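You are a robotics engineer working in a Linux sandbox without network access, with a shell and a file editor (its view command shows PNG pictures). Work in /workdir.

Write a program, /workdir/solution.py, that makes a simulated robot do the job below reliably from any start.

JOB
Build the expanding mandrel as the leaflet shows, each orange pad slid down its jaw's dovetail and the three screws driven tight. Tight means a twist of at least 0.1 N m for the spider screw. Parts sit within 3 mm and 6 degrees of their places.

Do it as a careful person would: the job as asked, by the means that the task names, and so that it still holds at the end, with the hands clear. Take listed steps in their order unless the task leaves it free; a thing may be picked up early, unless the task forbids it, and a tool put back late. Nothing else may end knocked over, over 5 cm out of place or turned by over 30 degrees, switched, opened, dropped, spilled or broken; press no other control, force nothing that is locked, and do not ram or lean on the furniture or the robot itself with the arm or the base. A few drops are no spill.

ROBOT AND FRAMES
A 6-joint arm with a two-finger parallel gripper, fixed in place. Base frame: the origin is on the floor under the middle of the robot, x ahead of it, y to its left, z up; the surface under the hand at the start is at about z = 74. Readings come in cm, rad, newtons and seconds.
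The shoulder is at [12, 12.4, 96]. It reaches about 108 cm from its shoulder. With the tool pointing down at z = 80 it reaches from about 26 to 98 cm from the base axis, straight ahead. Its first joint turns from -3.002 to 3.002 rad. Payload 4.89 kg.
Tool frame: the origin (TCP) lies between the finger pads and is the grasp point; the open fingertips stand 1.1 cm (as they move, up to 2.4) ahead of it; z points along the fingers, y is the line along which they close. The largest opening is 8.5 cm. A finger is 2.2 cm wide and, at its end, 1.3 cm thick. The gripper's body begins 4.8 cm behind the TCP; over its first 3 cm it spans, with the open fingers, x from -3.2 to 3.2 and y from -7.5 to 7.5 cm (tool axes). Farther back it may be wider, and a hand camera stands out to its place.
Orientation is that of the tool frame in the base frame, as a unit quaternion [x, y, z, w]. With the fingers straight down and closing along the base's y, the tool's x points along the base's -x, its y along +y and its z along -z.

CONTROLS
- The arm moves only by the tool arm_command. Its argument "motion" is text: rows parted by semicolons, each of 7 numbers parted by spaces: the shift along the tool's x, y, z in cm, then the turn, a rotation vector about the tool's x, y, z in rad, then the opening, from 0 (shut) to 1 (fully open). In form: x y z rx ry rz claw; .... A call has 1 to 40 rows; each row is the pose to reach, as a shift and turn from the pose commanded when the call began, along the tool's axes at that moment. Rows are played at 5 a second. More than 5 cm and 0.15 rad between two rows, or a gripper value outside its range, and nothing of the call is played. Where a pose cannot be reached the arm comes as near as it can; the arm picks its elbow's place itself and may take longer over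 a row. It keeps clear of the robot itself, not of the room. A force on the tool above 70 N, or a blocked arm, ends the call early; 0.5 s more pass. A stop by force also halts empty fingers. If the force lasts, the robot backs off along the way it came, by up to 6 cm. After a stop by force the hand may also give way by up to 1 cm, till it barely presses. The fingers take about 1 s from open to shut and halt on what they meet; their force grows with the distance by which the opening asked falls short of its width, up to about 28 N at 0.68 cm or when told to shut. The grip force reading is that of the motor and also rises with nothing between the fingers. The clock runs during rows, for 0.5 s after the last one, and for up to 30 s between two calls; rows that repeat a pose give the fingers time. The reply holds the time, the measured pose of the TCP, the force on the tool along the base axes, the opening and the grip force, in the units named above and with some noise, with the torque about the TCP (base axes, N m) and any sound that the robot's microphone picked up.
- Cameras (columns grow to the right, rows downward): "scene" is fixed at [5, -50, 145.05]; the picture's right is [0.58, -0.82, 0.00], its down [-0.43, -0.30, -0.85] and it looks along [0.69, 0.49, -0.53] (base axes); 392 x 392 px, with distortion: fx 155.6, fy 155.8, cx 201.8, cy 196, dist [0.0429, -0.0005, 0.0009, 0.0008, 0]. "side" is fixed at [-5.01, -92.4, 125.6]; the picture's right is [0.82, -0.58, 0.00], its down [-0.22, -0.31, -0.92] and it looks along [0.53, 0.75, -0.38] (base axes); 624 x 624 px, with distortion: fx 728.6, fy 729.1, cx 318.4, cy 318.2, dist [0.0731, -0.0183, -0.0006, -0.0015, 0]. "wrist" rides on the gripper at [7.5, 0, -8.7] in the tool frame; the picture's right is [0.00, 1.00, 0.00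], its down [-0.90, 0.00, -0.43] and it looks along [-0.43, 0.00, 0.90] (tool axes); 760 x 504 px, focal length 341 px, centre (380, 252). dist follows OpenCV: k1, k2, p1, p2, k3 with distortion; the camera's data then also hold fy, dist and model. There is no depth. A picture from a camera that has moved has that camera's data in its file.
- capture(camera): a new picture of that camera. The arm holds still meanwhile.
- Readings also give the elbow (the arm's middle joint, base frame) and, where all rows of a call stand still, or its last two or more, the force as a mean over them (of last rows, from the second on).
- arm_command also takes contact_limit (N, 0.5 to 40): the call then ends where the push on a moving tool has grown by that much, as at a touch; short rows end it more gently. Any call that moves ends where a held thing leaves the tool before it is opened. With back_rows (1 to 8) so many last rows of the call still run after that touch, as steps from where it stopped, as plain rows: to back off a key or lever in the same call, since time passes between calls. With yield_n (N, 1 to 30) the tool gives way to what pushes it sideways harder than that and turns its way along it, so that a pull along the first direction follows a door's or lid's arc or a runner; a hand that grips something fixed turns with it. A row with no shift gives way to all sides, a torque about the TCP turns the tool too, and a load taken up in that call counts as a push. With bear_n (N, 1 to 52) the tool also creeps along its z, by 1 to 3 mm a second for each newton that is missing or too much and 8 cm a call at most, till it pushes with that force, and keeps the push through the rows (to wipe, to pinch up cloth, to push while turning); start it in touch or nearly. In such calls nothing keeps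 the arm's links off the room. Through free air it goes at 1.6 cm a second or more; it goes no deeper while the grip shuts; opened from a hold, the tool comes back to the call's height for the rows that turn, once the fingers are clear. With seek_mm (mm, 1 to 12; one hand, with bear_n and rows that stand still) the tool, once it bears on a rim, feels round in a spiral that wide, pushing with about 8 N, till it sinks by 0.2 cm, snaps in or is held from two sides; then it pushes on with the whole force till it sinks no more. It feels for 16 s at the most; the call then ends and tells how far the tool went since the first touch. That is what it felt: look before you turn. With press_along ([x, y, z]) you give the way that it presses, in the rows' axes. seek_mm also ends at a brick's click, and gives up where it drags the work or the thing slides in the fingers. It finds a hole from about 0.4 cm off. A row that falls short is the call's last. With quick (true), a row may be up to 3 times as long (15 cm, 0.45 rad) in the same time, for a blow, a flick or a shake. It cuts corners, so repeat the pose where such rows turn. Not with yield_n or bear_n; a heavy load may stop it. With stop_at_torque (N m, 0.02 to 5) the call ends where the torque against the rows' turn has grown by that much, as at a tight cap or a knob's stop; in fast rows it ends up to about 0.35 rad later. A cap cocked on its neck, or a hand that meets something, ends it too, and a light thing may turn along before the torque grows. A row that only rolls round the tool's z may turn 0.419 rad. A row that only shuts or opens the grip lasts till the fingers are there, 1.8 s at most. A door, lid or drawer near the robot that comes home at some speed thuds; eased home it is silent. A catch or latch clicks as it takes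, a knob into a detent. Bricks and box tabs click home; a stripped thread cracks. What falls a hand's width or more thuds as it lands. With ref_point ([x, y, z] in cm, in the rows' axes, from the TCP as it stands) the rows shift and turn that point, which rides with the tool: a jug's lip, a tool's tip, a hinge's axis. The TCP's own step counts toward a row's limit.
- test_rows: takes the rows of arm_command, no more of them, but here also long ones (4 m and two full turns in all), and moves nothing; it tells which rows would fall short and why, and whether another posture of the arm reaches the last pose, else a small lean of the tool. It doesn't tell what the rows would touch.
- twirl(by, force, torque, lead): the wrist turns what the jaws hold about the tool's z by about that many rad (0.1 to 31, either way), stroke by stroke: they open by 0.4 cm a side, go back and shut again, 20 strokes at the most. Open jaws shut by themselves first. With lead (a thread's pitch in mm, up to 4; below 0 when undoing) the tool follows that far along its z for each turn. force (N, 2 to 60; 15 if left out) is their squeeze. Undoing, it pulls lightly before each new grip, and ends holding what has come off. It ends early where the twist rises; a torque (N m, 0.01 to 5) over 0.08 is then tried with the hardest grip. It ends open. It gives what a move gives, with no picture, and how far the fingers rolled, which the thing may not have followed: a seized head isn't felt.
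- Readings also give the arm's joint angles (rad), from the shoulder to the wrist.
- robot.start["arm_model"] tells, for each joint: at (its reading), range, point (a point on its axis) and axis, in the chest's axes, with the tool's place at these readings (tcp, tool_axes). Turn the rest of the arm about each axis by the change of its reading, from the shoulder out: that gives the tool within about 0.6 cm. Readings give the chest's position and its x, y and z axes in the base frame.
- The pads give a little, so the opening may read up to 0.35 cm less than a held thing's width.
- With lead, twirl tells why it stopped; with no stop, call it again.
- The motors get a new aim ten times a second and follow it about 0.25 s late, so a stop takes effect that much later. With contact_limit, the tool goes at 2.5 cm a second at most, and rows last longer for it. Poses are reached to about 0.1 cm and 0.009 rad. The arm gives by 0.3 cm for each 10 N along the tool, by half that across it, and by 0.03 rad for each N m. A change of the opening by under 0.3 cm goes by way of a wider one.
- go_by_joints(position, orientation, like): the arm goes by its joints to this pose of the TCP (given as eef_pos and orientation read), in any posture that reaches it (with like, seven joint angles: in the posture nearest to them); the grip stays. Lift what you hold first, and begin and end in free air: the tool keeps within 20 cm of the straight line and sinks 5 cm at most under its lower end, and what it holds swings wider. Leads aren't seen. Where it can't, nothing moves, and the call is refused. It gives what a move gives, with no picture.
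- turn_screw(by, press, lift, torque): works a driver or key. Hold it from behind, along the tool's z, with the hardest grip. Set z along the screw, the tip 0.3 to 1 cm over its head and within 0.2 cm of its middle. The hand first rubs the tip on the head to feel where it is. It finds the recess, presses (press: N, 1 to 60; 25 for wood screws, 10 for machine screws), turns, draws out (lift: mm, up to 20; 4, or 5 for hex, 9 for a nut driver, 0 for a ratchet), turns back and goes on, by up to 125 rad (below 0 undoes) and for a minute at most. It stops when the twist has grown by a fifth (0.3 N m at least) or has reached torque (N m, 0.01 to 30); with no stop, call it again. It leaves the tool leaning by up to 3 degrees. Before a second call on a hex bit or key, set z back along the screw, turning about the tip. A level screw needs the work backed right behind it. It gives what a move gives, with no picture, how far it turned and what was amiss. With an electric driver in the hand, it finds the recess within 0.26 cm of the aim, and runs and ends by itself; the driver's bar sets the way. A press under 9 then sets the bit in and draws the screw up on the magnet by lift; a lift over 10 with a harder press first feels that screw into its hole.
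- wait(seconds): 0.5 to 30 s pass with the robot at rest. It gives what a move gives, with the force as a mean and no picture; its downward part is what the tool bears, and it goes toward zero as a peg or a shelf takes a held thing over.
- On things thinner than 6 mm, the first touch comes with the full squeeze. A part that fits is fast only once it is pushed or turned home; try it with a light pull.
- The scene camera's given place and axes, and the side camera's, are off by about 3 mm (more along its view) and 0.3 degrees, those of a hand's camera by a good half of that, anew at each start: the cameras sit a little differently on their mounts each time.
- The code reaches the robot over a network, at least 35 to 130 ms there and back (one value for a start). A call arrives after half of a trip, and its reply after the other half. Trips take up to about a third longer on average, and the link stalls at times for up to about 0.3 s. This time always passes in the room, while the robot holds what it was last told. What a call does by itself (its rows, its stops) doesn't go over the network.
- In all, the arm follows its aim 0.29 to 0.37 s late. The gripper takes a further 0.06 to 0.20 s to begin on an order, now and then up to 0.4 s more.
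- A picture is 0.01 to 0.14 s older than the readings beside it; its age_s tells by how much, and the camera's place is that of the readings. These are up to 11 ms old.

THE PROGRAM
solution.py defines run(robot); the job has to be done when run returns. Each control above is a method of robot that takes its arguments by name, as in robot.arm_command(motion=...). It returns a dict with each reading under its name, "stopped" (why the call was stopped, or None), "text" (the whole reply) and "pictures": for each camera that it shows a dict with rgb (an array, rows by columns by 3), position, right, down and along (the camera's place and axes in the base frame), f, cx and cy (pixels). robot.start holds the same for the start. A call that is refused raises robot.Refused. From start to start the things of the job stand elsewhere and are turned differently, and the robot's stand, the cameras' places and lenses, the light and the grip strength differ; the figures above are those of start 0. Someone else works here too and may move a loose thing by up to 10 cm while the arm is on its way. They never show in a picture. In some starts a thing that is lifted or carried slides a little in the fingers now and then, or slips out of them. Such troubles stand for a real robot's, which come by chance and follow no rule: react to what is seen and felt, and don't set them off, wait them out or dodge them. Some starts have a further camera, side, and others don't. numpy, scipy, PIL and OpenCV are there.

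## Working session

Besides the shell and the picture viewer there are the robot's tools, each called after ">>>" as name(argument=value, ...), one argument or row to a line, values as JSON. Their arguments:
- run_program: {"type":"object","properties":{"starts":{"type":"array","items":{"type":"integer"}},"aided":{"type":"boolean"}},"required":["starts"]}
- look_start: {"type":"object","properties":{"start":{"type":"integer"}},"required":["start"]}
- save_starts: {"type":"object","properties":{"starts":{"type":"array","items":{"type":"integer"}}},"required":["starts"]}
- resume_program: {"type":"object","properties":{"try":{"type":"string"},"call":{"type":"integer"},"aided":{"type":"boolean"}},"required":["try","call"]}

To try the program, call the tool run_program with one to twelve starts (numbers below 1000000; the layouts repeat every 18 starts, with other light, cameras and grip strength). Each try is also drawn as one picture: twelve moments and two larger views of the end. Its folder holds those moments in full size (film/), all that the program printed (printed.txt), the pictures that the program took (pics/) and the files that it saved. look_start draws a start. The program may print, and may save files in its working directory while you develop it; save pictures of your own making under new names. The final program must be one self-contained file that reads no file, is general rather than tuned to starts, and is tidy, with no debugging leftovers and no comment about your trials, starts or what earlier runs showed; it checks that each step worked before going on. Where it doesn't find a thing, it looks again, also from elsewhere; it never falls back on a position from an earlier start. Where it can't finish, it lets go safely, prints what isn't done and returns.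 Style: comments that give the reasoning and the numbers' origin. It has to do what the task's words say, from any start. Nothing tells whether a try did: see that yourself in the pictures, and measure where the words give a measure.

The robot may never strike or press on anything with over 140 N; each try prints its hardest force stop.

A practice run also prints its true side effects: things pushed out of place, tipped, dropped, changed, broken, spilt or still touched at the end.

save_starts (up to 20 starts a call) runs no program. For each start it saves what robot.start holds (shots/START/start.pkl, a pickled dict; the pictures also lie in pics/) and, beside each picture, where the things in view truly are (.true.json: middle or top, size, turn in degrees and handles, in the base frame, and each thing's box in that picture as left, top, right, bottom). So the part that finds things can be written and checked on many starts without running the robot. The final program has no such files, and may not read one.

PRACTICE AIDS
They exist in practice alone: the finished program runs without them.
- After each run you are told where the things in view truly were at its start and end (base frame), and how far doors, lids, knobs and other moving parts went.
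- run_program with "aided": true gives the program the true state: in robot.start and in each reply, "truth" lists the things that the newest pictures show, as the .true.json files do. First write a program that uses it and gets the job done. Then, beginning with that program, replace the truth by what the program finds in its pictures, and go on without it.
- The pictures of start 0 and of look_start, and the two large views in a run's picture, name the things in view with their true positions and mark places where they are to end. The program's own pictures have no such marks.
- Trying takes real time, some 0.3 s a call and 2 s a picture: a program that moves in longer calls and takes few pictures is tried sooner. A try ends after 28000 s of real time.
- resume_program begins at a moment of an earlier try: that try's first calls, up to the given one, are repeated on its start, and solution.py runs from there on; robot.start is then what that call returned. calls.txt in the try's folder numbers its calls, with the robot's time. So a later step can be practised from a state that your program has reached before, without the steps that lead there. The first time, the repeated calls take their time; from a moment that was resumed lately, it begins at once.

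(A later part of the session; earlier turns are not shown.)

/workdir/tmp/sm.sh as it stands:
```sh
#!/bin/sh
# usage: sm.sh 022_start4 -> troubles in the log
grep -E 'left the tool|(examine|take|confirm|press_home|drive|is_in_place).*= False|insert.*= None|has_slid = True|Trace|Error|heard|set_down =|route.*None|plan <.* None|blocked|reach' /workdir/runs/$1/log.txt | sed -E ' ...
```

>>> run_program(
  starts=[118,122,110,108,109,111,112,113,115,116],
  aided=true,
)

```text
start 118: the program ran to its end; ended at 1359 s after 644 calls; force stops 0; side effects: none; picture: runs/032_start118/film.png
truly, at the start (base frame, cm): mandrel jaw middle [34.6, -64.8, 76.1], turned 118.0 degrees; orange rubber pad middle [32.2, -24.2, 75.7], turned 156.0 degrees; mandrel jaw middle [37.3, -56.8, 76.1], turned 82.0 degrees; orange rubber pad middle [40.4, -5.0, 75.7], turned -79.0 degrees; mandrel jaw middle [65.6, -54.5, 76.1], turned -152.0 degrees; orange rubber pad middle [46.5, 1.2, 75.7], turned -81.0 degrees; mandrel jaw middle [51.1, -40.7, 76.1], turned 171.0 degrees; orange rubber pad middle [50.0, -20.2, 75.7], turned 43.0 degrees; mandrel jaw middle [42.6, -47.5, 76.1], turned 177.0 degrees; orange rubber pad middle [34.1, -12.8, 75.7], turned 120.0 degrees; mandrel jaw middle [46.3, -63.2, 76.1], turned -157.0 degrees; orange rubber pad middle [55.9, -22.7, 75.7], turned -46.0 degrees; green return spring middle [61.3, -5.3, 74.9], turned 134.0 degrees; white spreader cone middle [53.8, -11.0, 76.0], turned -90.0 degrees; blue retaining spider middle [67.0, 8.4, 74.9], turned 130.0 degrees; spider screw middle [60.9, -40.5, 74.9], turned 168.0 degrees
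truly, at the end (base frame, cm): mandrel jaw middle [47.4, -32.8, 78.7], turned -30.0 degrees; orange rubber pad middle [34.1, -25.2, 79.1], turned 150.0 degrees; mandrel jaw middle [41.8, -23.1, 78.7], turned 90.0 degrees; orange rubber pad middle [34.1, -34.0, 79.1], turned -150.0 degrees; mandrel jaw middle [47.3, -26.4, 78.7], turned 30.0 degrees; orange rubber pad middle [41.9, -38.5, 79.1], turned -88.0 degrees; mandrel jaw middle [41.8, -36.0, 78.7], turned -90.0 degrees; orange rubber pad middle [49.5, -25.2, 79.1], turned 30.0 degrees; mandrel jaw middle [36.2, -32.8, 78.7], turned -150.0 degrees; orange rubber pad middle [41.9, -20.6, 79.1], turned 89.0 degrees; mandrel jaw middle [36.2, -26.3, 78.7], turned 150.0 degrees; orange rubber pad middle [49.6, -34.1, 79.1], turned -30.0 degrees; green return spring middle [41.9, -29.5, 77.5], turned 104.0 degrees; white spreader cone middle [41.8, -29.5, 80.4], turned -119.0 degrees; blue retaining spider middle [42.6, -31.1, 83.4], turned 30.0 degrees; spider screw middle [45.3, -23.4, 82.6], turned 93.0 degrees
The mandrel is built and its screws are tight.

start 122: the program ran to its end; ended at 1718 s after 783 calls; force stops 0; side effects: none; picture: runs/032_start122/film.png
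truly, at the start (base frame, cm): mandrel jaw middle [47.0, 72.2, 76.1], turned -115.0 degrees; orange rubber pad middle [11.1, 70.0, 75.7], turned 132.0 degrees; mandrel jaw middle [48.7, 94.0, 76.1], turned -98.0 degrees; orange rubber pad middle [2.4, 69.2, 75.7], turned -101.0 degrees; mandrel jaw middle [43.9, 77.8, 76.1], turned 17.0 degrees; orange rubber pad middle [-2.6, 63.9, 75.7], turned -66.0 degrees; mandrel jaw middle [18.4, 78.1, 76.1], turned -128.0 degrees; orange rubber pad middle [-11.4, 68.6, 75.7], turned -11.0 degrees; mandrel jaw middle [54.9, 68.2, 76.1], turned -71.0 degrees; orange rubber pad middle [15.2, 66.3, 75.7], turned 62.0 degrees; mandrel jaw middle [61.5, 59.9, 76.1], turned 168.0 degrees; orange rubber pad middle [-6.3, 73.3, 75.7], turned -91.0 degrees; green return spring middle [18.2, 57.1, 74.9], turned -52.0 degrees; white spreader cone middle [12.8, 85.6, 76.0], turned -19.0 degrees; blue retaining spider middle [-11.7, 93.0, 74.9], turned -29.0 degrees; spider screw middle [-4.3, 83.1, 74.9], turned -132.0 degrees
truly, at the end (base frame, cm): mandrel jaw middle [32.7, 64.5, 78.7], turned -60.0 degrees; orange rubber pad middle [24.9, 77.8, 79.1], turned 120.0 degrees; mandrel jaw middle [26.2, 75.7, 78.7], turned 120.0 degrees; orange rubber pad middle [25.1, 62.4, 79.1], turned -120.0 degrees; mandrel jaw middle [35.9, 70.1, 78.7], turned 1.0 degrees; orange rubber pad middle [34.0, 62.4, 79.1], turned -60.0 degrees; mandrel jaw middle [23.2, 70.1, 78.7], turned 180.0 degrees; orange rubber pad middle [34.0, 77.8, 79.1], turned 60.0 degrees; mandrel jaw middle [32.7, 75.6, 78.7], turned 60.0 degrees; orange rubber pad middle [20.7, 70.1, 79.1], turned -180.0 degrees; mandrel jaw middle [26.3, 64.5, 78.7], turned -120.0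 degrees; orange rubber pad middle [38.4, 70.2, 79.1], turned 1.0 degrees; green return spring middle [29.5, 70.0, 77.5], turned -57.0 degrees; white spreader cone middle [29.5, 70.1, 80.4], turned -48.0 degrees; blue retaining spider middle [28.0, 71.1, 83.4], turned -120.0 degrees; spider screw middle [23.4, 73.6, 82.6], turned 135.0 degrees
The mandrel is built and its screws are tight.

start 110: the program ran to its end; ended at 1247 s after 595 calls; force stops 0; side effects: none; picture: runs/032_start110/film.png
truly, at the start (base frame, cm): mandrel jaw middle [62.5, 21.8, 76.1], turned 105.0 degrees; orange rubber pad middle [33.5, 54.4, 75.7], turned -152.0 degrees; mandrel jaw middle [89.1, 20.4, 76.1], turned 167.0 degrees; orange rubber pad middle [40.3, 45.1, 75.7], turned -142.0 degrees; mandrel jaw middle [80.1, 21.2, 76.1], turned 153.0 degrees; orange rubber pad middle [51.6, 51.0, 75.7], turned -18.0 degrees; mandrel jaw middle [80.7, 27.9, 76.1], turned 37.0 degrees; orange rubber pad middle [56.4, 62.7, 75.7], turned -98.0 degrees; mandrel jaw middle [82.3, 14.1, 76.1], turned -75.0 degrees; orange rubber pad middle [53.7, 28.8, 75.7], turned -88.0 degrees; mandrel jaw middle [103.2, 14.9, 76.1], turned -144.0 degrees; orange rubber pad middle [46.6, 55.4, 75.7], turned 170.0 degrees; green return spring middle [69.2, 49.9, 74.9], turned -40.0 degrees; white spreader cone middle [60.9, 47.4, 76.0], turned -179.0 degrees; blue retaining spider middle [56.5, 79.1, 74.9], turned -164.0 degrees; spider screw middle [70.2, 67.3, 74.9], turned -165.0 degrees
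truly, at the end (base frame, cm): mandrel jaw middle [59.2, 32.0, 78.7], turned -165.0 degrees; orange rubber pad middle [73.9, 36.0, 79.1], turned 15.0 degrees; mandrel jaw middle [67.0, 39.8, 78.7], turned 76.0 degrees; orange rubber pad middle [56.8, 31.4, 79.1], turned -165.0 degrees; mandrel jaw middle [63.7, 27.5, 78.7], turned -105.0 degrees; orange rubber pad middle [59.0, 40.0, 79.1], turned 135.0 degrees; mandrel jaw middle [71.5, 35.4, 78.7], turned 15.0 degrees; orange rubber pad middle [63.0, 25.1, 79.1], turned -105.0 degrees; mandrel jaw middle [69.9, 29.2, 78.7], turned -45.0 degrees; orange rubber pad middle [71.7, 27.4, 79.1], turned -44.0 degrees; mandrel jaw middle [60.8, 38.2, 78.7], turned 135.0 degrees; orange rubber pad middle [67.7, 42.2, 79.1], turned 75.0 degrees; green return spring middle [65.3, 33.7, 77.5], turned -49.0 degrees; white spreader cone middle [65.4, 33.8, 80.4], turned 164.0 degrees; blue retaining spider middle [65.0, 35.4, 83.4], turned -165.0 degrees; spider screw middle [60.5, 28.7, 82.6], turned 103.0 degrees
The mandrel is built and its screws are tight.

start 108: the program ran to its end; ended at 1315 s after 680 calls; force stops 0; side effects: none; picture: runs/032_start108/film.png
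truly, at the start (base frame, cm): mandrel jaw middle [62.1, -6.8, 76.1], turned 103.0 degrees; orange rubber pad middle [40.0, 8.4, 75.7], turned 31.0 degrees; mandrel jaw middle [40.7, -27.0, 76.1], turned 172.0 degrees; orange rubber pad middle [55.1, -2.5, 75.7], turned 75.0 degrees; mandrel jaw middle [50.9, -51.8, 76.1], turned -58.0 degrees; orange rubber pad middle [39.7, 26.3, 75.7], turned 118.0 degrees; mandrel jaw middle [38.5, -6.4, 76.1], turned 158.0 degrees; orange rubber pad middle [50.5, 3.5, 75.7], turned -75.0 degrees; mandrel jaw middle [58.8, -41.4, 76.1], turned 122.0 degrees; orange rubber pad middle [46.7, 9.6, 75.7], turned -1.0 degrees; mandrel jaw middle [48.9, -42.9, 76.1], turned 83.0 degrees; orange rubber pad middle [56.7, 10.4, 75.7], turned -132.0 degrees; green return spring middle [46.7, -1.3, 74.9], turned 112.0 degrees; white spreader cone middle [68.8, 1.8, 76.0], turned 140.0 degrees; blue retaining spider middle [53.9, 24.3, 74.9], turned 46.0 degrees; spider screw middle [58.7, -28.2, 74.9], turned 167.0 degrees
truly, at the end (base frame, cm): mandrel jaw middle [48.9, -9.0, 78.7], turned 90.0 degrees; orange rubber pad middle [41.1, -19.9, 79.1], turned -149.0 degrees; mandrel jaw middle [48.9, -21.7, 78.7], turned -89.0 degrees; orange rubber pad middle [48.8, -6.6, 79.1], turned 90.0 degrees; mandrel jaw middle [54.4, -12.2, 78.7], turned 31.0 degrees; orange rubber pad middle [41.3, -10.9, 79.1], turned 150.0 degrees; mandrel jaw middle [43.3, -18.6, 78.7], turned -150.0 degrees; orange rubber pad middle [56.5, -11.0, 79.1], turned 31.0 degrees; mandrel jaw middle [43.4, -12.2, 78.7], turned 150.0 degrees; orange rubber pad middle [56.5, -19.7, 79.1], turned -30.0 degrees; mandrel jaw middle [54.4, -18.5, 78.7], turned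 -30.0 degrees; orange rubber pad middle [48.9, -24.3, 79.1], turned -89.0 degrees; green return spring middle [48.9, -15.2, 77.5], turned 85.0 degrees; white spreader cone middle [48.9, -15.3, 80.4], turned 109.0 degrees; blue retaining spider middle [49.8, -16.9, 83.4], turned 30.0 degrees; spider screw middle [52.4, -9.3, 82.6], turned -158.0 degrees
The mandrel is built and its screws are tight.

start 109: the program ran to its end; ended at 1164 s after 554 calls; force stops 0; side effects: none; picture: runs/032_start109/film.png
truly, at the start (base frame, cm): mandrel jaw middle [73.1, 17.1, 76.1], turned -112.0 degrees; orange rubber pad middle [47.5, 17.9, 75.7], turned -44.0 degrees; mandrel jaw middle [81.4, 22.7, 76.1], turned -134.0 degrees; orange rubber pad middle [38.0, 29.5, 75.7], turned 158.0 degrees; mandrel jaw middle [92.3, -9.0, 76.1], turned 126.0 degrees; orange rubber pad middle [40.0, 41.6, 75.7], turned -107.0 degrees; mandrel jaw middle [70.7, 4.0, 76.1], turned -53.0 degrees; orange rubber pad middle [41.4, 52.7, 75.7], turned -149.0 degrees; mandrel jaw middle [80.5, -0.1, 76.1], turned -158.0 degrees; orange rubber pad middle [64.4, 39.9, 75.7], turned -5.0 degrees; mandrel jaw middle [56.6, 5.3, 76.1], turned -23.0 degrees; orange rubber pad middle [27.0, 45.0, 75.7], turned 49.0 degrees; green return spring middle [47.5, 29.5, 74.9], turned -77.0 degrees; white spreader cone middle [51.4, 41.7, 76.0], turned -55.0 degrees; blue retaining spider middle [57.5, 60.7, 74.9], turned 89.0 degrees; spider screw middle [75.8, -4.3, 74.9], turned 88.0 degrees
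truly, at the end (base frame, cm): mandrel jaw middle [65.0, 14.1, 78.7], turned -45.0 degrees; orange rubber pad middle [69.0, 21.1, 79.1], turned 15.0 degrees; mandrel jaw middle [62.1, 24.9, 78.7], turned 75.0 degrees; orange rubber pad middle [54.1, 25.0, 79.1], turned 136.0 degrees; mandrel jaw middle [56.0, 23.2, 78.7], turned 135.0 degrees; orange rubber pad middle [51.9, 16.4, 79.1], turned -165.0 degrees; mandrel jaw middle [66.6, 20.4, 78.7], turned 15.0 degrees; orange rubber pad middle [58.2, 10.1, 79.1], turned -105.0 degrees; mandrel jaw middle [54.3, 17.1, 78.7], turned -165.0 degrees; orange rubber pad middle [62.8, 27.3, 79.1], turned 75.0 degrees; mandrel jaw middle [58.8, 12.5, 78.7], turned -105.0 degrees; orange rubber pad middle [66.8, 12.4, 79.1], turned -45.0 degrees; green return spring middle [60.5, 18.8, 77.5], turned -89.0 degrees; white spreader cone middle [60.4, 18.7, 80.4], turned -72.0 degrees; blue retaining spider middle [62.2, 18.3, 83.4], turned 75.0 degrees; spider screw middle [67.2, 16.9, 82.6], turned -122.0 degrees
The mandrel is built and its screws are tight.

start 111: the program ran to its end; ended at 1203 s after 588 calls; force stops 0; side effects: none; picture: runs/032_start111/film.png
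truly, at the start (base frame, cm): mandrel jaw middle [87.4, 2.2, 76.1], turned 161.0 degrees; orange rubber pad middle [60.8, 41.0, 75.7], turned -12.0 degrees; mandrel jaw middle [70.8, 12.2, 76.1], turned -171.0 degrees; orange rubber pad middle [40.8, 38.5, 75.7], turned 172.0 degrees; mandrel jaw middle [72.5, 27.2, 76.1], turned -176.0 degrees; orange rubber pad middle [47.2, 31.3, 75.7], turned -156.0 degrees; mandrel jaw middle [62.9, 11.7, 76.1], turned 123.0 degrees; orange rubber pad middle [49.6, 38.9, 75.7], turned -42.0 degrees; mandrel jaw middle [56.9, 14.9, 76.1], turned 109.0 degrees; orange rubber pad middle [45.4, 52.6, 75.7], turned 14.0 degrees; mandrel jaw middle [83.3, 12.1, 76.1], turned -40.0 degrees; orange rubber pad middle [55.3, 41.4, 75.7], turned -169.0 degrees; green return spring middle [56.5, 66.0, 74.9], turned 146.0 degrees; white spreader cone middle [59.4, 52.8, 76.0], turned -44.0 degrees; blue retaining spider middle [33.5, 58.3, 74.9], turned 172.0 degrees; spider screw middle [49.9, 26.0, 74.9], turned 52.0 degrees
truly, at the end (base frame, cm): mandrel jaw middle [62.1, 34.9, 78.7], turned 75.0 degrees; orange rubber pad middle [66.8, 22.2, 79.1], turned -46.0 degrees; mandrel jaw middle [58.8, 22.4, 78.7], turned -105.0 degrees; orange rubber pad middle [62.8, 37.3, 79.1], turned 75.0 degrees; mandrel jaw middle [54.2, 27.0, 78.7], turned -165.0 degrees; orange rubber pad middle [51.8, 26.3, 79.1], turned -165.0 degrees; mandrel jaw middle [66.7, 30.4, 78.7], turned 14.0 degrees; orange rubber pad middle [54.0, 35.0, 79.1], turned 136.0 degrees; mandrel jaw middle [55.8, 33.3, 78.7], turned 135.0 degrees; orange rubber pad middle [69.1, 31.0, 79.1], turned 15.0 degrees; mandrel jaw middle [65.0, 24.1, 78.7], turned -45.0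 degrees; orange rubber pad middle [58.2, 20.0, 79.1], turned -105.0 degrees; green return spring middle [60.4, 28.7, 77.5], turned 109.0 degrees; white spreader cone middle [60.4, 28.6, 80.4], turned -56.0 degrees; blue retaining spider middle [62.2, 28.2, 83.4], turned 75.0 degrees; spider screw middle [55.5, 23.7, 82.6], turned -18.0 degrees
The mandrel is built and its screws are tight.

start 112: the program ran to its end; ended at 1163 s after 566 calls; force stops 0; side effects: none; picture: runs/032_start112/film.png
truly, at the start (base frame, cm): mandrel jaw middle [81.6, 0.2, 76.1], turned -44.0 degrees; orange rubber pad middle [62.5, 5.7, 75.7], turned 167.0 degrees; mandrel jaw middle [89.2, -3.7, 76.1], turned 73.0 degrees; orange rubber pad middle [30.5, 34.6, 75.7], turned -122.0 degrees; mandrel jaw middle [69.8, 4.5, 76.1], turned -98.0 degrees; orange rubber pad middle [41.7, 22.9, 75.7], turned 95.0 degrees; mandrel jaw middle [75.2, 17.4, 76.1], turned 54.0 degrees; orange rubber pad middle [63.6, 42.3, 75.7], turned 5.0 degrees; mandrel jaw middle [75.0, 3.4, 76.1], turned -111.0 degrees; orange rubber pad middle [31.6, 43.3, 75.7], turned -153.0 degrees; mandrel jaw middle [78.5, -11.5, 76.1], turned 24.0 degrees; orange rubber pad middle [56.6, 52.3, 75.7], turned 173.0 degrees; green return spring middle [50.7, 29.1, 74.9], turned 91.0 degrees; white spreader cone middle [51.6, 40.1, 76.0], turned -59.0 degrees; blue retaining spider middle [45.1, 56.2, 74.9], turned 175.0 degrees; spider screw middle [53.5, 9.4, 74.9], turned 121.0 degrees
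truly, at the end (base frame, cm): mandrel jaw middle [66.5, 20.4, 78.7], turned 15.0 degrees; orange rubber pad middle [69.0, 21.1, 79.1], turned 15.0 degrees; mandrel jaw middle [54.2, 17.1, 78.7], turned -165.0 degrees; orange rubber pad middle [58.1, 10.2, 79.1], turned -104.0 degrees; mandrel jaw middle [64.9, 14.2, 78.7], turned -45.0 degrees; orange rubber pad middle [54.1, 24.9, 79.1], turned 135.0 degrees; mandrel jaw middle [62.0, 24.9, 78.7], turned 75.0 degrees; orange rubber pad middle [66.7, 12.4, 79.1], turned -44.0 degrees; mandrel jaw middle [58.7, 12.6, 78.7], turned -105.0 degrees; orange rubber pad middle [51.7, 16.4, 79.1], turned -165.0 degrees; mandrel jaw middle [55.9, 23.2, 78.7], turned 135.0 degrees; orange rubber pad middle [62.6, 27.3, 79.1], turned 75.0 degrees; green return spring middle [60.3, 18.7, 77.5], turned 72.0 degrees; white spreader cone middle [60.4, 18.7, 80.4], turned -74.0 degrees; blue retaining spider middle [60.0, 20.5, 83.4], turned -165.0 degrees; spider screw middle [55.5, 13.7, 82.6], turned 48.0 degrees
The mandrel is built and its screws are tight.

start 113: the program ran to its end; ended at 1172 s after 497 calls; force stops 0; side effects: none; picture: runs/032_start113/film.png
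truly, at the start (base frame, cm): mandrel jaw middle [93.7, 18.6, 76.1], turned 109.0 degrees; orange rubber pad middle [31.8, 47.6, 75.7], turned -177.0 degrees; mandrel jaw middle [74.1, 31.7, 76.1], turned -157.0 degrees; orange rubber pad middle [45.6, 42.1, 75.7], turned 28.0 degrees; mandrel jaw middle [64.2, 13.5, 76.1], turned -43.0 degrees; orange rubber pad middle [25.7, 63.5, 75.7], turned -74.0 degrees; mandrel jaw middle [94.3, 6.9, 76.1], turned -158.0 degrees; orange rubber pad middle [60.2, 20.9, 75.7], turned 23.0 degrees; mandrel jaw middle [80.3, -2.3, 76.1], turned 108.0 degrees; orange rubber pad middle [46.7, 35.1, 75.7], turned -78.0 degrees; mandrel jaw middle [83.8, 14.7, 76.1], turned -26.0 degrees; orange rubber pad middle [55.2, 69.1, 75.7], turned -41.0 degrees; green return spring middle [70.8, 16.6, 74.9], turned -142.0 degrees; white spreader cone middle [56.3, 55.3, 76.0], turned -23.0 degrees; blue retaining spider middle [41.4, 75.2, 74.9], turned 95.0 degrees; spider screw middle [36.3, 51.7, 74.9], turned -60.0 degrees
truly, at the end (base frame, cm): mandrel jaw middle [62.0, 39.8, 78.7], turned 75.0 degrees; orange rubber pad middle [62.5, 42.2, 79.1], turned 75.0 degrees; mandrel jaw middle [64.9, 29.2, 78.7], turned -45.0 degrees; orange rubber pad middle [54.0, 39.9, 79.1], turned 136.0 degrees; mandrel jaw middle [58.7, 27.5, 78.7], turned -105.0 degrees; orange rubber pad middle [58.0, 25.0, 79.1], turned -106.0 degrees; mandrel jaw middle [66.5, 35.4, 78.7], turned 15.0 degrees; orange rubber pad middle [69.0, 36.0, 79.1], turned 15.0 degrees; mandrel jaw middle [55.8, 38.3, 78.7], turned 135.0 degrees; orange rubber pad middle [51.7, 31.3, 79.1], turned -165.0 degrees; mandrel jaw middle [54.2, 32.0, 78.7], turned -165.0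 degrees; orange rubber pad middle [66.6, 27.5, 79.1], turned -45.0 degrees; green return spring middle [60.3, 33.7, 77.5], turned -125.0 degrees; white spreader cone middle [60.4, 33.7, 80.4], turned -36.0 degrees; blue retaining spider middle [62.1, 33.2, 83.4], turned 75.0 degrees; spider screw middle [67.2, 31.9, 82.6], turned -145.0 degrees
The mandrel is built and its screws are tight.

start 115: the program ran to its end; ended at 1429 s after 683 calls; force stops 0; side effects: none; picture: runs/032_start115/film.png
truly, at the start (base frame, cm): mandrel jaw middle [99.1, 3.2, 76.1], turned -99.0 degrees; orange rubber pad middle [67.4, 5.7, 75.7], turned -25.0 degrees; mandrel jaw middle [100.4, -5.4, 76.1], turned -26.0 degrees; orange rubber pad middle [54.0, 25.9, 75.7], turned -71.0 degrees; mandrel jaw middle [82.3, -5.9, 76.1], turned 72.0 degrees; orange rubber pad middle [52.5, 33.3, 75.7], turned 53.0 degrees; mandrel jaw middle [95.9, 22.8, 76.1], turned -75.0 degrees; orange rubber pad middle [53.7, 20.3, 75.7], turned 1.0 degrees; mandrel jaw middle [84.9, 20.9, 76.1], turned 180.0 degrees; orange rubber pad middle [34.9, 43.7, 75.7], turned -27.0 degrees; mandrel jaw middle [76.7, 2.8, 76.1], turned 115.0 degrees; orange rubber pad middle [55.1, 47.9, 75.7], turned -9.0 degrees; green return spring middle [44.9, 34.1, 74.9], turned -28.0 degrees; white spreader cone middle [72.7, 44.2, 76.0], turned 1.0 degrees; blue retaining spider middle [43.9, 56.5, 74.9], turned -97.0 degrees; spider screw middle [76.2, 28.2, 74.4], turned -74.0 degrees
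truly, at the end (base frame, cm): mandrel jaw middle [75.0, 14.2, 78.7], turned -45.0 degrees; orange rubber pad middle [76.8, 12.5, 79.1], turned -45.0 degrees; mandrel jaw middle [76.7, 20.4, 78.7], turned 15.0 degrees; orange rubber pad middle [61.9, 16.3, 79.1], turned -165.0 degrees; mandrel jaw middle [72.1, 25.0, 78.7], turned 75.0 degrees; orange rubber pad middle [72.7, 27.4, 79.1], turned 75.0 degrees; mandrel jaw middle [68.8, 12.5, 78.7], turned -105.0 degrees; orange rubber pad middle [64.2, 25.0, 79.1], turned 135.0 degrees; mandrel jaw middle [64.2, 17.0, 78.7], turned -165.0 degrees; orange rubber pad middle [68.2, 10.2, 79.1], turned -105.0 degrees; mandrel jaw middle [65.9, 23.3, 78.7], turned 135.0 degrees; orange rubber pad middle [79.1, 20.9, 79.1], turned 15.0 degrees; green return spring middle [70.5, 18.7, 77.5], turned -33.0 degrees; white spreader cone middle [70.5, 18.7, 80.4], turned -15.0 degrees; blue retaining spider middle [70.1, 20.4, 83.4], turned -165.0 degrees; spider screw middle [65.5, 13.8, 82.6], turned -168.0 degrees
The mandrel is built and its screws are tight.

start 116: the program ran to its end; ended at 1443 s after 715 calls; force stops 0; side effects: none; picture: runs/032_start116/film.png
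truly, at the start (base frame, cm): mandrel jaw middle [74.6, 4.2, 76.1], turned -82.0 degrees; orange rubber pad middle [55.1, 18.0, 75.7], turned -104.0 degrees; mandrel jaw middle [81.9, 0.2, 76.1], turned 32.0 degrees; orange rubber pad middle [36.8, 50.1, 75.7], turned 25.0 degrees; mandrel jaw middle [92.8, 11.2, 76.1], turned -130.0 degrees; orange rubber pad middle [45.0, 36.3, 75.7], turned -107.0 degrees; mandrel jaw middle [73.9, 26.8, 76.1], turned 146.0 degrees; orange rubber pad middle [35.8, 36.7, 75.7], turned -19.0 degrees; mandrel jaw middle [68.0, 13.9, 76.1], turned 14.0 degrees; orange rubber pad middle [44.7, 45.1, 75.7], turned 42.0 degrees; mandrel jaw middle [61.2, 12.9, 76.1], turned -75.0 degrees; orange rubber pad middle [33.8, 60.8, 75.7], turned 6.0 degrees; green return spring middle [74.4, 15.3, 74.9], turned -16.0 degrees; white spreader cone middle [56.5, 48.3, 76.0], turned -35.0 degrees; blue retaining spider middle [51.6, 65.7, 74.9], turned -96.0 degrees; spider screw middle [65.3, 42.8, 74.9], turned -99.0 degrees
truly, at the end (base frame, cm): mandrel jaw middle [64.9, 24.2, 78.7], turned -45.0 degrees; orange rubber pad middle [58.0, 20.2, 79.1], turned -105.0 degrees; mandrel jaw middle [66.6, 30.4, 78.7], turned 15.0 degrees; orange rubber pad middle [66.5, 22.4, 79.1], turned -45.0 degrees; mandrel jaw middle [54.1, 27.1, 78.7], turned -165.0 degrees; orange rubber pad middle [54.0, 35.0, 79.1], turned 135.0 degrees; mandrel jaw middle [55.8, 33.3, 78.7], turned 135.0 degrees; orange rubber pad middle [51.6, 26.4, 79.1], turned -165.0 degrees; mandrel jaw middle [62.0, 35.0, 78.7], turned 75.0 degrees; orange rubber pad middle [62.7, 37.5, 79.1], turned 75.0 degrees; mandrel jaw middle [58.7, 22.6, 78.7], turned -105.0 degrees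; orange rubber pad middle [69.0, 31.1, 79.1], turned 15.0 degrees; green return spring middle [60.4, 28.8, 77.5], turned 2.0 degrees; white spreader cone middle [60.4, 28.8, 80.4], turned -52.0 degrees; blue retaining spider middle [59.9, 30.4, 83.4], turned -165.0 degrees; spider screw middle [58.6, 35.5, 82.6], turned -169.0 degrees
The mandrel is built and its screws are tight.
```

```bash
cd /workdir; for s in 118 122 110 108 109 111 112 113 115 116; do echo == $s; sh tmp/sm.sh 032_start$s 130; grep -E 'guess|< clear_base' runs/032_start$s/log.txt | cut -c1-200; done
```

```text
== 118
 316 stop [ 46.42 -38.49 92.17] goal [ 41.73 -35.9 86.42] [-0.3, -0.6, 1.2] gap 0.0 the held thing left the tool ['heard: thud']
 1094 < examine <screw [ 30.22 -31.91 74.27] y-66.7 r1 s0> = False
  339   < clear_base = None
== 122
 191 < take Plan(jaw cost0.1 open3.7 pitch0.0) = False
 332 plan <jaw [48.76 94.05 74. ] y-99.1 r0 s15> None 0.3s
 379 plan <jaw [48.73 94.04 74. ] y-98.8 r0 s15> None 0.2s
 379 plan <jaw [48.73 94.04 74. ] y-98.8 r0 s15> None 2.2s
 379 plan <jaw [48.73 94.04 74. ] y-98.8 r0 s15> None 2.2s
 420 < set_down = <driver [60.5 71.49 76.2 ] y-150.0 r1 s0>
 896 < examine <screw [17.64 72.72 74.27] y-60.9 r1 s0> = False
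 910 < is_in_place <screw [58.98 82.62 74. ] y-0.8 r0 s10> = False
 910 < take Plan(screw cost1.3 open2.4 pitch-0.6) = False
 1026 < examine <screw [17.38 72.53 74.27] y-38.7 r1 s0> = False
 1046 < examine <screw [55.1 71.36 74.27] y40.6 r1 s0> = False
 1052 < examine <screw [56.17 69.24 74.27] y72.5 r1 s0> = False
 1212 < is_in_place <screw [17.38 71.18 74. ] y4.4 r0 s8> = False
 1212 < take Plan(screw cost1.2 open2.4 pitch-0.3) = False
 1231 < examine <screw [17.26 72.45 74.27] y-17.1 r1 s0> = False
 1256 < is_in_place <screw [18.2 70.85 74.27] y167.7 r1 s5> = False
 1256 < take Plan(screw cost3.1 open1.7 pitch-0.9) = False
 1274 plan <screw [17.31 72.5 74.27] y-17.1 r1 s6> None 0.8s
 1274 plan <screw [17.31 72.5 74.27] y-17.1 r1 s6> None 3.0s
 1274 plan <screw [17.31 72.5 74.27] y-17.1 r1 s6> None 3.1s
 1274 plan <screw [17.31 72.5 74.27] y-17.1 r1 s6> None 3.4s
 1274 plan <screw [17.31 72.5 74.27] y-17.1 r1 s6> None 3.5s
 1274 plan <screw [17.31 72.5 74.27] y-17.1 r1 s6> None 3.1s
 1274 plan <screw [17.31 72.5 74.27] y-17.1 r1 s6> None 3.1s
 1334 < take Plan(screw cost0.5 open2.4 pitch-0.2) = False
 1372 < take Plan(screw cost1.4 open2.4 pitch0.4) = False
 1397 < examine <screw [18.76 72.6 74.27] y-104.5 r1 s0> = False
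 1459 < take Plan(screw cost0.5 open2.4 pitch0.2) = False
 1462 < examine <screw [17.91 71.62 74. ] y-8.8 r0 s0> = False
== 110
 356 stop [62.42 38.25 92.43] goal [59.82 39.19 86.58] [1.4, 0.2, -0.6] gap 0.01 the held thing left the tool ['heard: thud']
 477 plan <jaw [91.48 47.11 76.71] y-118.3 r4 s9> None 14.8s
 529 < set_down = <jaw [66.22 16.97 76.71] y-150.0 r4 s0>
 578 < set_down = <jaw [83. 10. 74.] y60.0 r0 s0>
 615 plan <pad [53.59 28.78 74. ] y-88.0 r0 s15> None 1.3s
 838 plan <pad [53.61 28.87 74. ] y-88.4 r0 s15> None 0.8s
 870 < set_down = <pad [49. 39. 74.] y-90.0 r0 s0>
  377   < clear_base = None
== 108
 348 plan <jaw [ 58.76 -41.28 74. ] y121.9 r0 s8> None 0.5s
 412 plan <jaw [ 58.78 -41.35 74. ] y122.1 r0 s7> None 0.4s
 444 < set_down = <jaw [ 50. -48. 74.] y120.0 r0 s0>
 988 < is_in_place <screw [ 58.63 -28.08 74. ] y-0.6 r0 s13> = False
 988 < take Plan(screw cost0.0 open2.4 pitch0.0) = False
== 109
 298 plan <jaw [81.44 22.72 74. ] y-133.6 r0 s14> None 0.5s
 411 plan <jaw [81.45 22.74 74. ] y-133.6 r0 s14> None 0.5s
 447 < set_down = <jaw [77. 5. 74.] y-150.0 r0 s0>
== 111
 233 < is_in_place <jaw [62.97 11.6 74. ] y123.8 r0 s15> = False
 233 < take Plan(jaw cost0.0 open3.7 pitch0.0) = False
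 426 plan <pad [60.8 40.82 74. ] y-11.1 r0 s15> None 1.4s
 478 plan <pad [55.34 41.3 74. ] y-169.7 r0 s15> None 1.3s
 626 plan <pad [60.85 40.86 74. ] y-11.9 r0 s15> None 0.8s
 663 < set_down = <pad [45. 44. 74.] y0.0 r0 s0>
 714 plan <pad [55.36 41.22 74. ] y-169.3 r0 s15> None 0.9s
 742 < set_down = <pad [45. 44. 74.] y-150.0 r0 s0>
 968 plan <screw [88.71 30.85 74. ] y1.4 r0 s12> None 6.5s
 980 plan <screw [88.81 30.91 74. ] y3.6 r0 s12> None 4.5s
 1023 < set_down = <screw [75. 8. 74.] y0.0 r0 s0>
== 112
 486 plan <pad [62.39 5.73 74. ] y167.5 r0 s15> None 0.9s
 742 plan <pad [62.43 5.77 74. ] y167.5 r0 s15> None 0.9s
 771 < set_down = <pad [71. 0. 74.] y150.0 r0 s0>
== 113
 322 < take Plan(jaw cost0.1 open3.7 pitch0.0) = False
 324 < examine <jaw [79.4 0.72 76.53] y107.1 r3 s0> = False
 491 plan <pad [60.18 20.85 74. ] y23.4 r0 s15> None 1.3s
 756 plan <pad [60.16 20.84 74. ] y23.4 r0 s14> None 0.9s
 787 < set_down = <pad [70. 15. 74.] y30.0 r0 s0>
== 115
 269 plan <jaw [95.97 22.73 74. ] y-75.3 r0 s14> None 0.1s
 395 stop [100.06 -5.28 84.76] goal [100.07 -5.29 85.31] [0.5, 0.4, 0.4] gap 0.02 the held thing left the tool 
 432 plan <jaw [95.91 22.74 74. ] y-75.9 r0 s15> None 0.1s
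 468 < set_down = <jaw [85. 2. 74.] y-90.0 r0 s0>
 493 stop [85.07 2.23 85.35] goal [85.08 2.21 85.35] [-0.8, 0.4, -0.8] gap 0.02 the held thing left the tool 
 599 stop [82.8 1.88 82.58] goal [82.82 1.82 82.53] [0.5, 0.3, 0.1] gap 0.0 the held thing left the tool 
 678 < set_down = <jaw [85. -7. 74.] y0.0 r0 s0>
 746 plan <pad [67.54 5.7 74. ] y-25.1 r0 s15> None 1.1s
 974 plan <pad [67.5 5.67 74. ] y-24.9 r0 s14> None 1.1s
 1000 < set_down = <pad [80. 0. 74.] y-30.0 r0 s0>
 1082 stop [72.76 44.14 83.84] goal [72.79 44.16 84.79] [-1.0, -0.6, 1.2] gap 0.01 the held thing left the tool 
  423   < clear_base = None
  520   < clear_base = None
  626   < clear_base = None
 1119     fit best_guess <cone [68.    6.18 75.03] y-168.3 r0 s0> moved [ 0.08 -0.22 -1.48] 22.6deg sup 0.05
 1119     fit best_guess <cone [68.14  6.3  74.66] y176.0 r0 s0> moved [ 0.13  0.12 -0.37] 17.3deg sup 0.05
 1119     fit best_guess <cone [68.05  6.52 74.63] y178.0 r0 s0> moved [-0.08  0.22 -0.03] 7.8deg sup 0.06
 1119     guess 9 1 None None None 8s []
 1119   < clear_base = None
== 116
 1335 < drive = False
```

```bash
cd /workdir; awk '$1>=880 && $1<=1480' runs/032_start122/log.txt | grep -E 'screw|pic|stop' | grep -v try_part | sed -E 's/ +/ /g' | awk '/ pic /{p=$3; next}{print "p" p, $0}' | grep -E '\[1[5-9]|stop' | cut -c1-170 | head -60; echo; awk '$1>=1100' runs/032_start116/log.txt | grep -A40 '> drive' | sed -E 's/ +/ /g' | cut -c1-150 | head -50
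```

```text
p65  896 < examine <screw [17.64 72.72 74.27] y-60.9 r1 s0> = False
p70  952 stop [23.42 73.6 85.92] goal [23.43 73.62 85.55] [-0.2, -1.2, -0.3] gap 1.07 stopped in row 13: the 
p73  996 stop [30. 62.14 85.64] goal [30.05 62.1 85.26] [-0.1, -0.1, -0.5] gap 1.07 stopped in row 14: the 
p75  1006 see 0.5s +<screw [17.38 72.53 74.27] y-38.7 r1 s3>
p79  1026 < examine <screw [17.38 72.53 74.27] y-38.7 r1 s0> = False
p127  1190 see 0.5s +<screw [17.3 72.38 74.27] y-0.3 r1 s3>
p130  1205 < examine <screw [17.38 71.18 74. ] y4.4 r0 s8> = True
p130  1205 plan <screw [17.38 71.18 74. ] y4.4 r0 s8> Plan(screw cost1.2 open2.4 pitch-0.3) 3.7s
p131  1212 fit is_in_place <screw [17.46 70.94 74. ] y2.5 r0 s0> moved [ 0.07 -0.24 0. ] 1.9deg sup 0.52
p131  1212 < is_in_place <screw [17.38 71.18 74. ] y4.4 r0 s8> = False
p135  1231 < examine <screw [17.26 72.45 74.27] y-17.1 r1 s0> = False
p136  1235 see 0.3s +<screw [17.29 72.55 74.27] y-19.6 r1 s3>
p140  1252 < examine <screw [18.2 70.85 74.27] y167.7 r1 s5> = True
p140  1252 plan <screw [18.2 70.85 74.27] y167.7 r1 s5> Plan(screw cost3.1 open1.7 pitch-0.9) 0.6s
p141  1256 fit is_in_place <screw [18.2 71. 74.27] y-178.2 r1 s0> moved [-0. 0.15 0. ] 14.1deg sup 0.67
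p141  1256 < is_in_place <screw [18.2 70.85 74.27] y167.7 r1 s5> = False
p144  1274 < examine <screw [17.31 72.5 74.27] y-17.1 r1 s6> = True
p144  1274 plan <screw [17.31 72.5 74.27] y-17.1 r1 s6> None 0.8s
p144  1274 > plan_detour <screw [17.31 72.5 74.27] y-17.1 r1 s6>
p144  1274 plan <screw [17.31 72.5 74.27] y-17.1 r1 s6> None 3.0s
p144  1274 plan <screw [17.31 72.5 74.27] y-17.1 r1 s6> None 3.1s
p144  1274 plan <screw [17.31 72.5 74.27] y-17.1 r1 s6> None 3.4s
p144  1274 plan <screw [17.31 72.5 74.27] y-17.1 r1 s6> None 3.5s
p144  1274 plan <screw [17.31 72.5 74.27] y-17.1 r1 s6> None 3.1s
p144  1274 plan <screw [17.31 72.5 74.27] y-17.1 r1 s6> None 3.1s
p147  1313 < examine <screw [17.42 71.53 74. ] y-2.8 r0 s7> = True
p147  1313 plan <screw [17.42 71.53 74. ] y-2.8 r0 s7> Plan(screw cost0.5 open2.4 pitch-0.2) 0.8s
p148  1318 fit is_in_place <screw [17.41 71.39 74. ] y-4.8 r0 s0> moved [-0. -0.14 0. ] 2.1deg sup 0.89
p148  1318 < is_in_place <screw [17.42 71.53 74. ] y-2.8 r0 s7> = True
p150  1341 < examine <screw [17.73 71.55 74. ] y-13.0 r0 s6> = True
p150  1341 plan <screw [17.73 71.55 74. ] y-13.0 r0 s6> Plan(screw cost1.4 open2.4 pitch0.4) 10.8s
p151  1359 fit is_in_place <screw [17.47 71.54 74. ] y-7.6 r0 s0> moved [-0.25 -0.01 0. ] 5.4deg sup 0.48
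p151  1359 < is_in_place <screw [17.73 71.55 74. ] y-13.0 r0 s6> = True
p155  1397 < examine <screw [18.76 72.6 74.27] y-104.5 r1 s0> = False
p163  1434 see 0.6s +<screw [17.75 71.56 74. ] y14.6 r0 s7>
p164  1437 < examine <screw [17.91 71.62 74. ] y-8.8 r0 s8> = True
p164  1437 plan <screw [17.91 71.62 74. ] y-8.8 r0 s8> Plan(screw cost0.5 open2.4 pitch0.2) 6.1s
p165  1446 fit is_in_place <screw [17.73 71.35 74. ] y-29.8 r0 s0> moved [-0.18 -0.27 0. ] 21.0deg sup 0.45
p165  1446 < is_in_place <screw [17.91 71.62 74. ] y-8.8 r0 s8> = True
p166  1462 see 0.4s +<screw [17.97 74.39 74.27] y-152.5 r1 s11> -<screw [17.91 71.62 74. ] y-8.8 r0 s0>
p166  1462 < examine <screw [17.91 71.62 74. ] y-8.8 r0 s0> = False
p169  1480 < examine <screw [17.98 74.33 74.27] y-151.8 r1 s11> = True
p169  1480 plan <screw [17.98 74.33 74.27] y-151.8 r1 s11> Plan(screw cost0.7 open2.4 pitch0.0) 1.1s

 1380 > drive [58.48 35.54 83.1 ]
 1400 stop [ 58.57 35.5 103.15] goal [ 58.5 35.55 102.08] [0.6, -0.7, -3.0] gap 4.19 stopped in row 17: the 
 1400 < find_recess [ 58.5 35.55 102.48] = True
 1406 drove [ 58.51 35.55 102.5 ] [0.4, 0.4, -0.9] [0.03, -0.07, 0.03] stopped in row 26: the torque grew by the amount asked; the commanded pose is n
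 1406 < drive = True
 1433 stop [86.01 24.61 93.79] goal [85.81 24.53 93.48] [0.0, 0.7, -1.2] gap 4.19 stopped in row 5: the 
 1433 < insert [85.79 24.52 74.5 ] = -0.09
 1438 > recover
 1438 < recover = None
 1443 end cpu 121 [ 0.01 0.09 -0.11 -0.96 1.54 -0.55] <base [60.31 28.78 74. ] y-134.9 r0 s0> <holder [85.79 24.52 74. ] y45.2 r0 s2> <leaflet [84.03 
```

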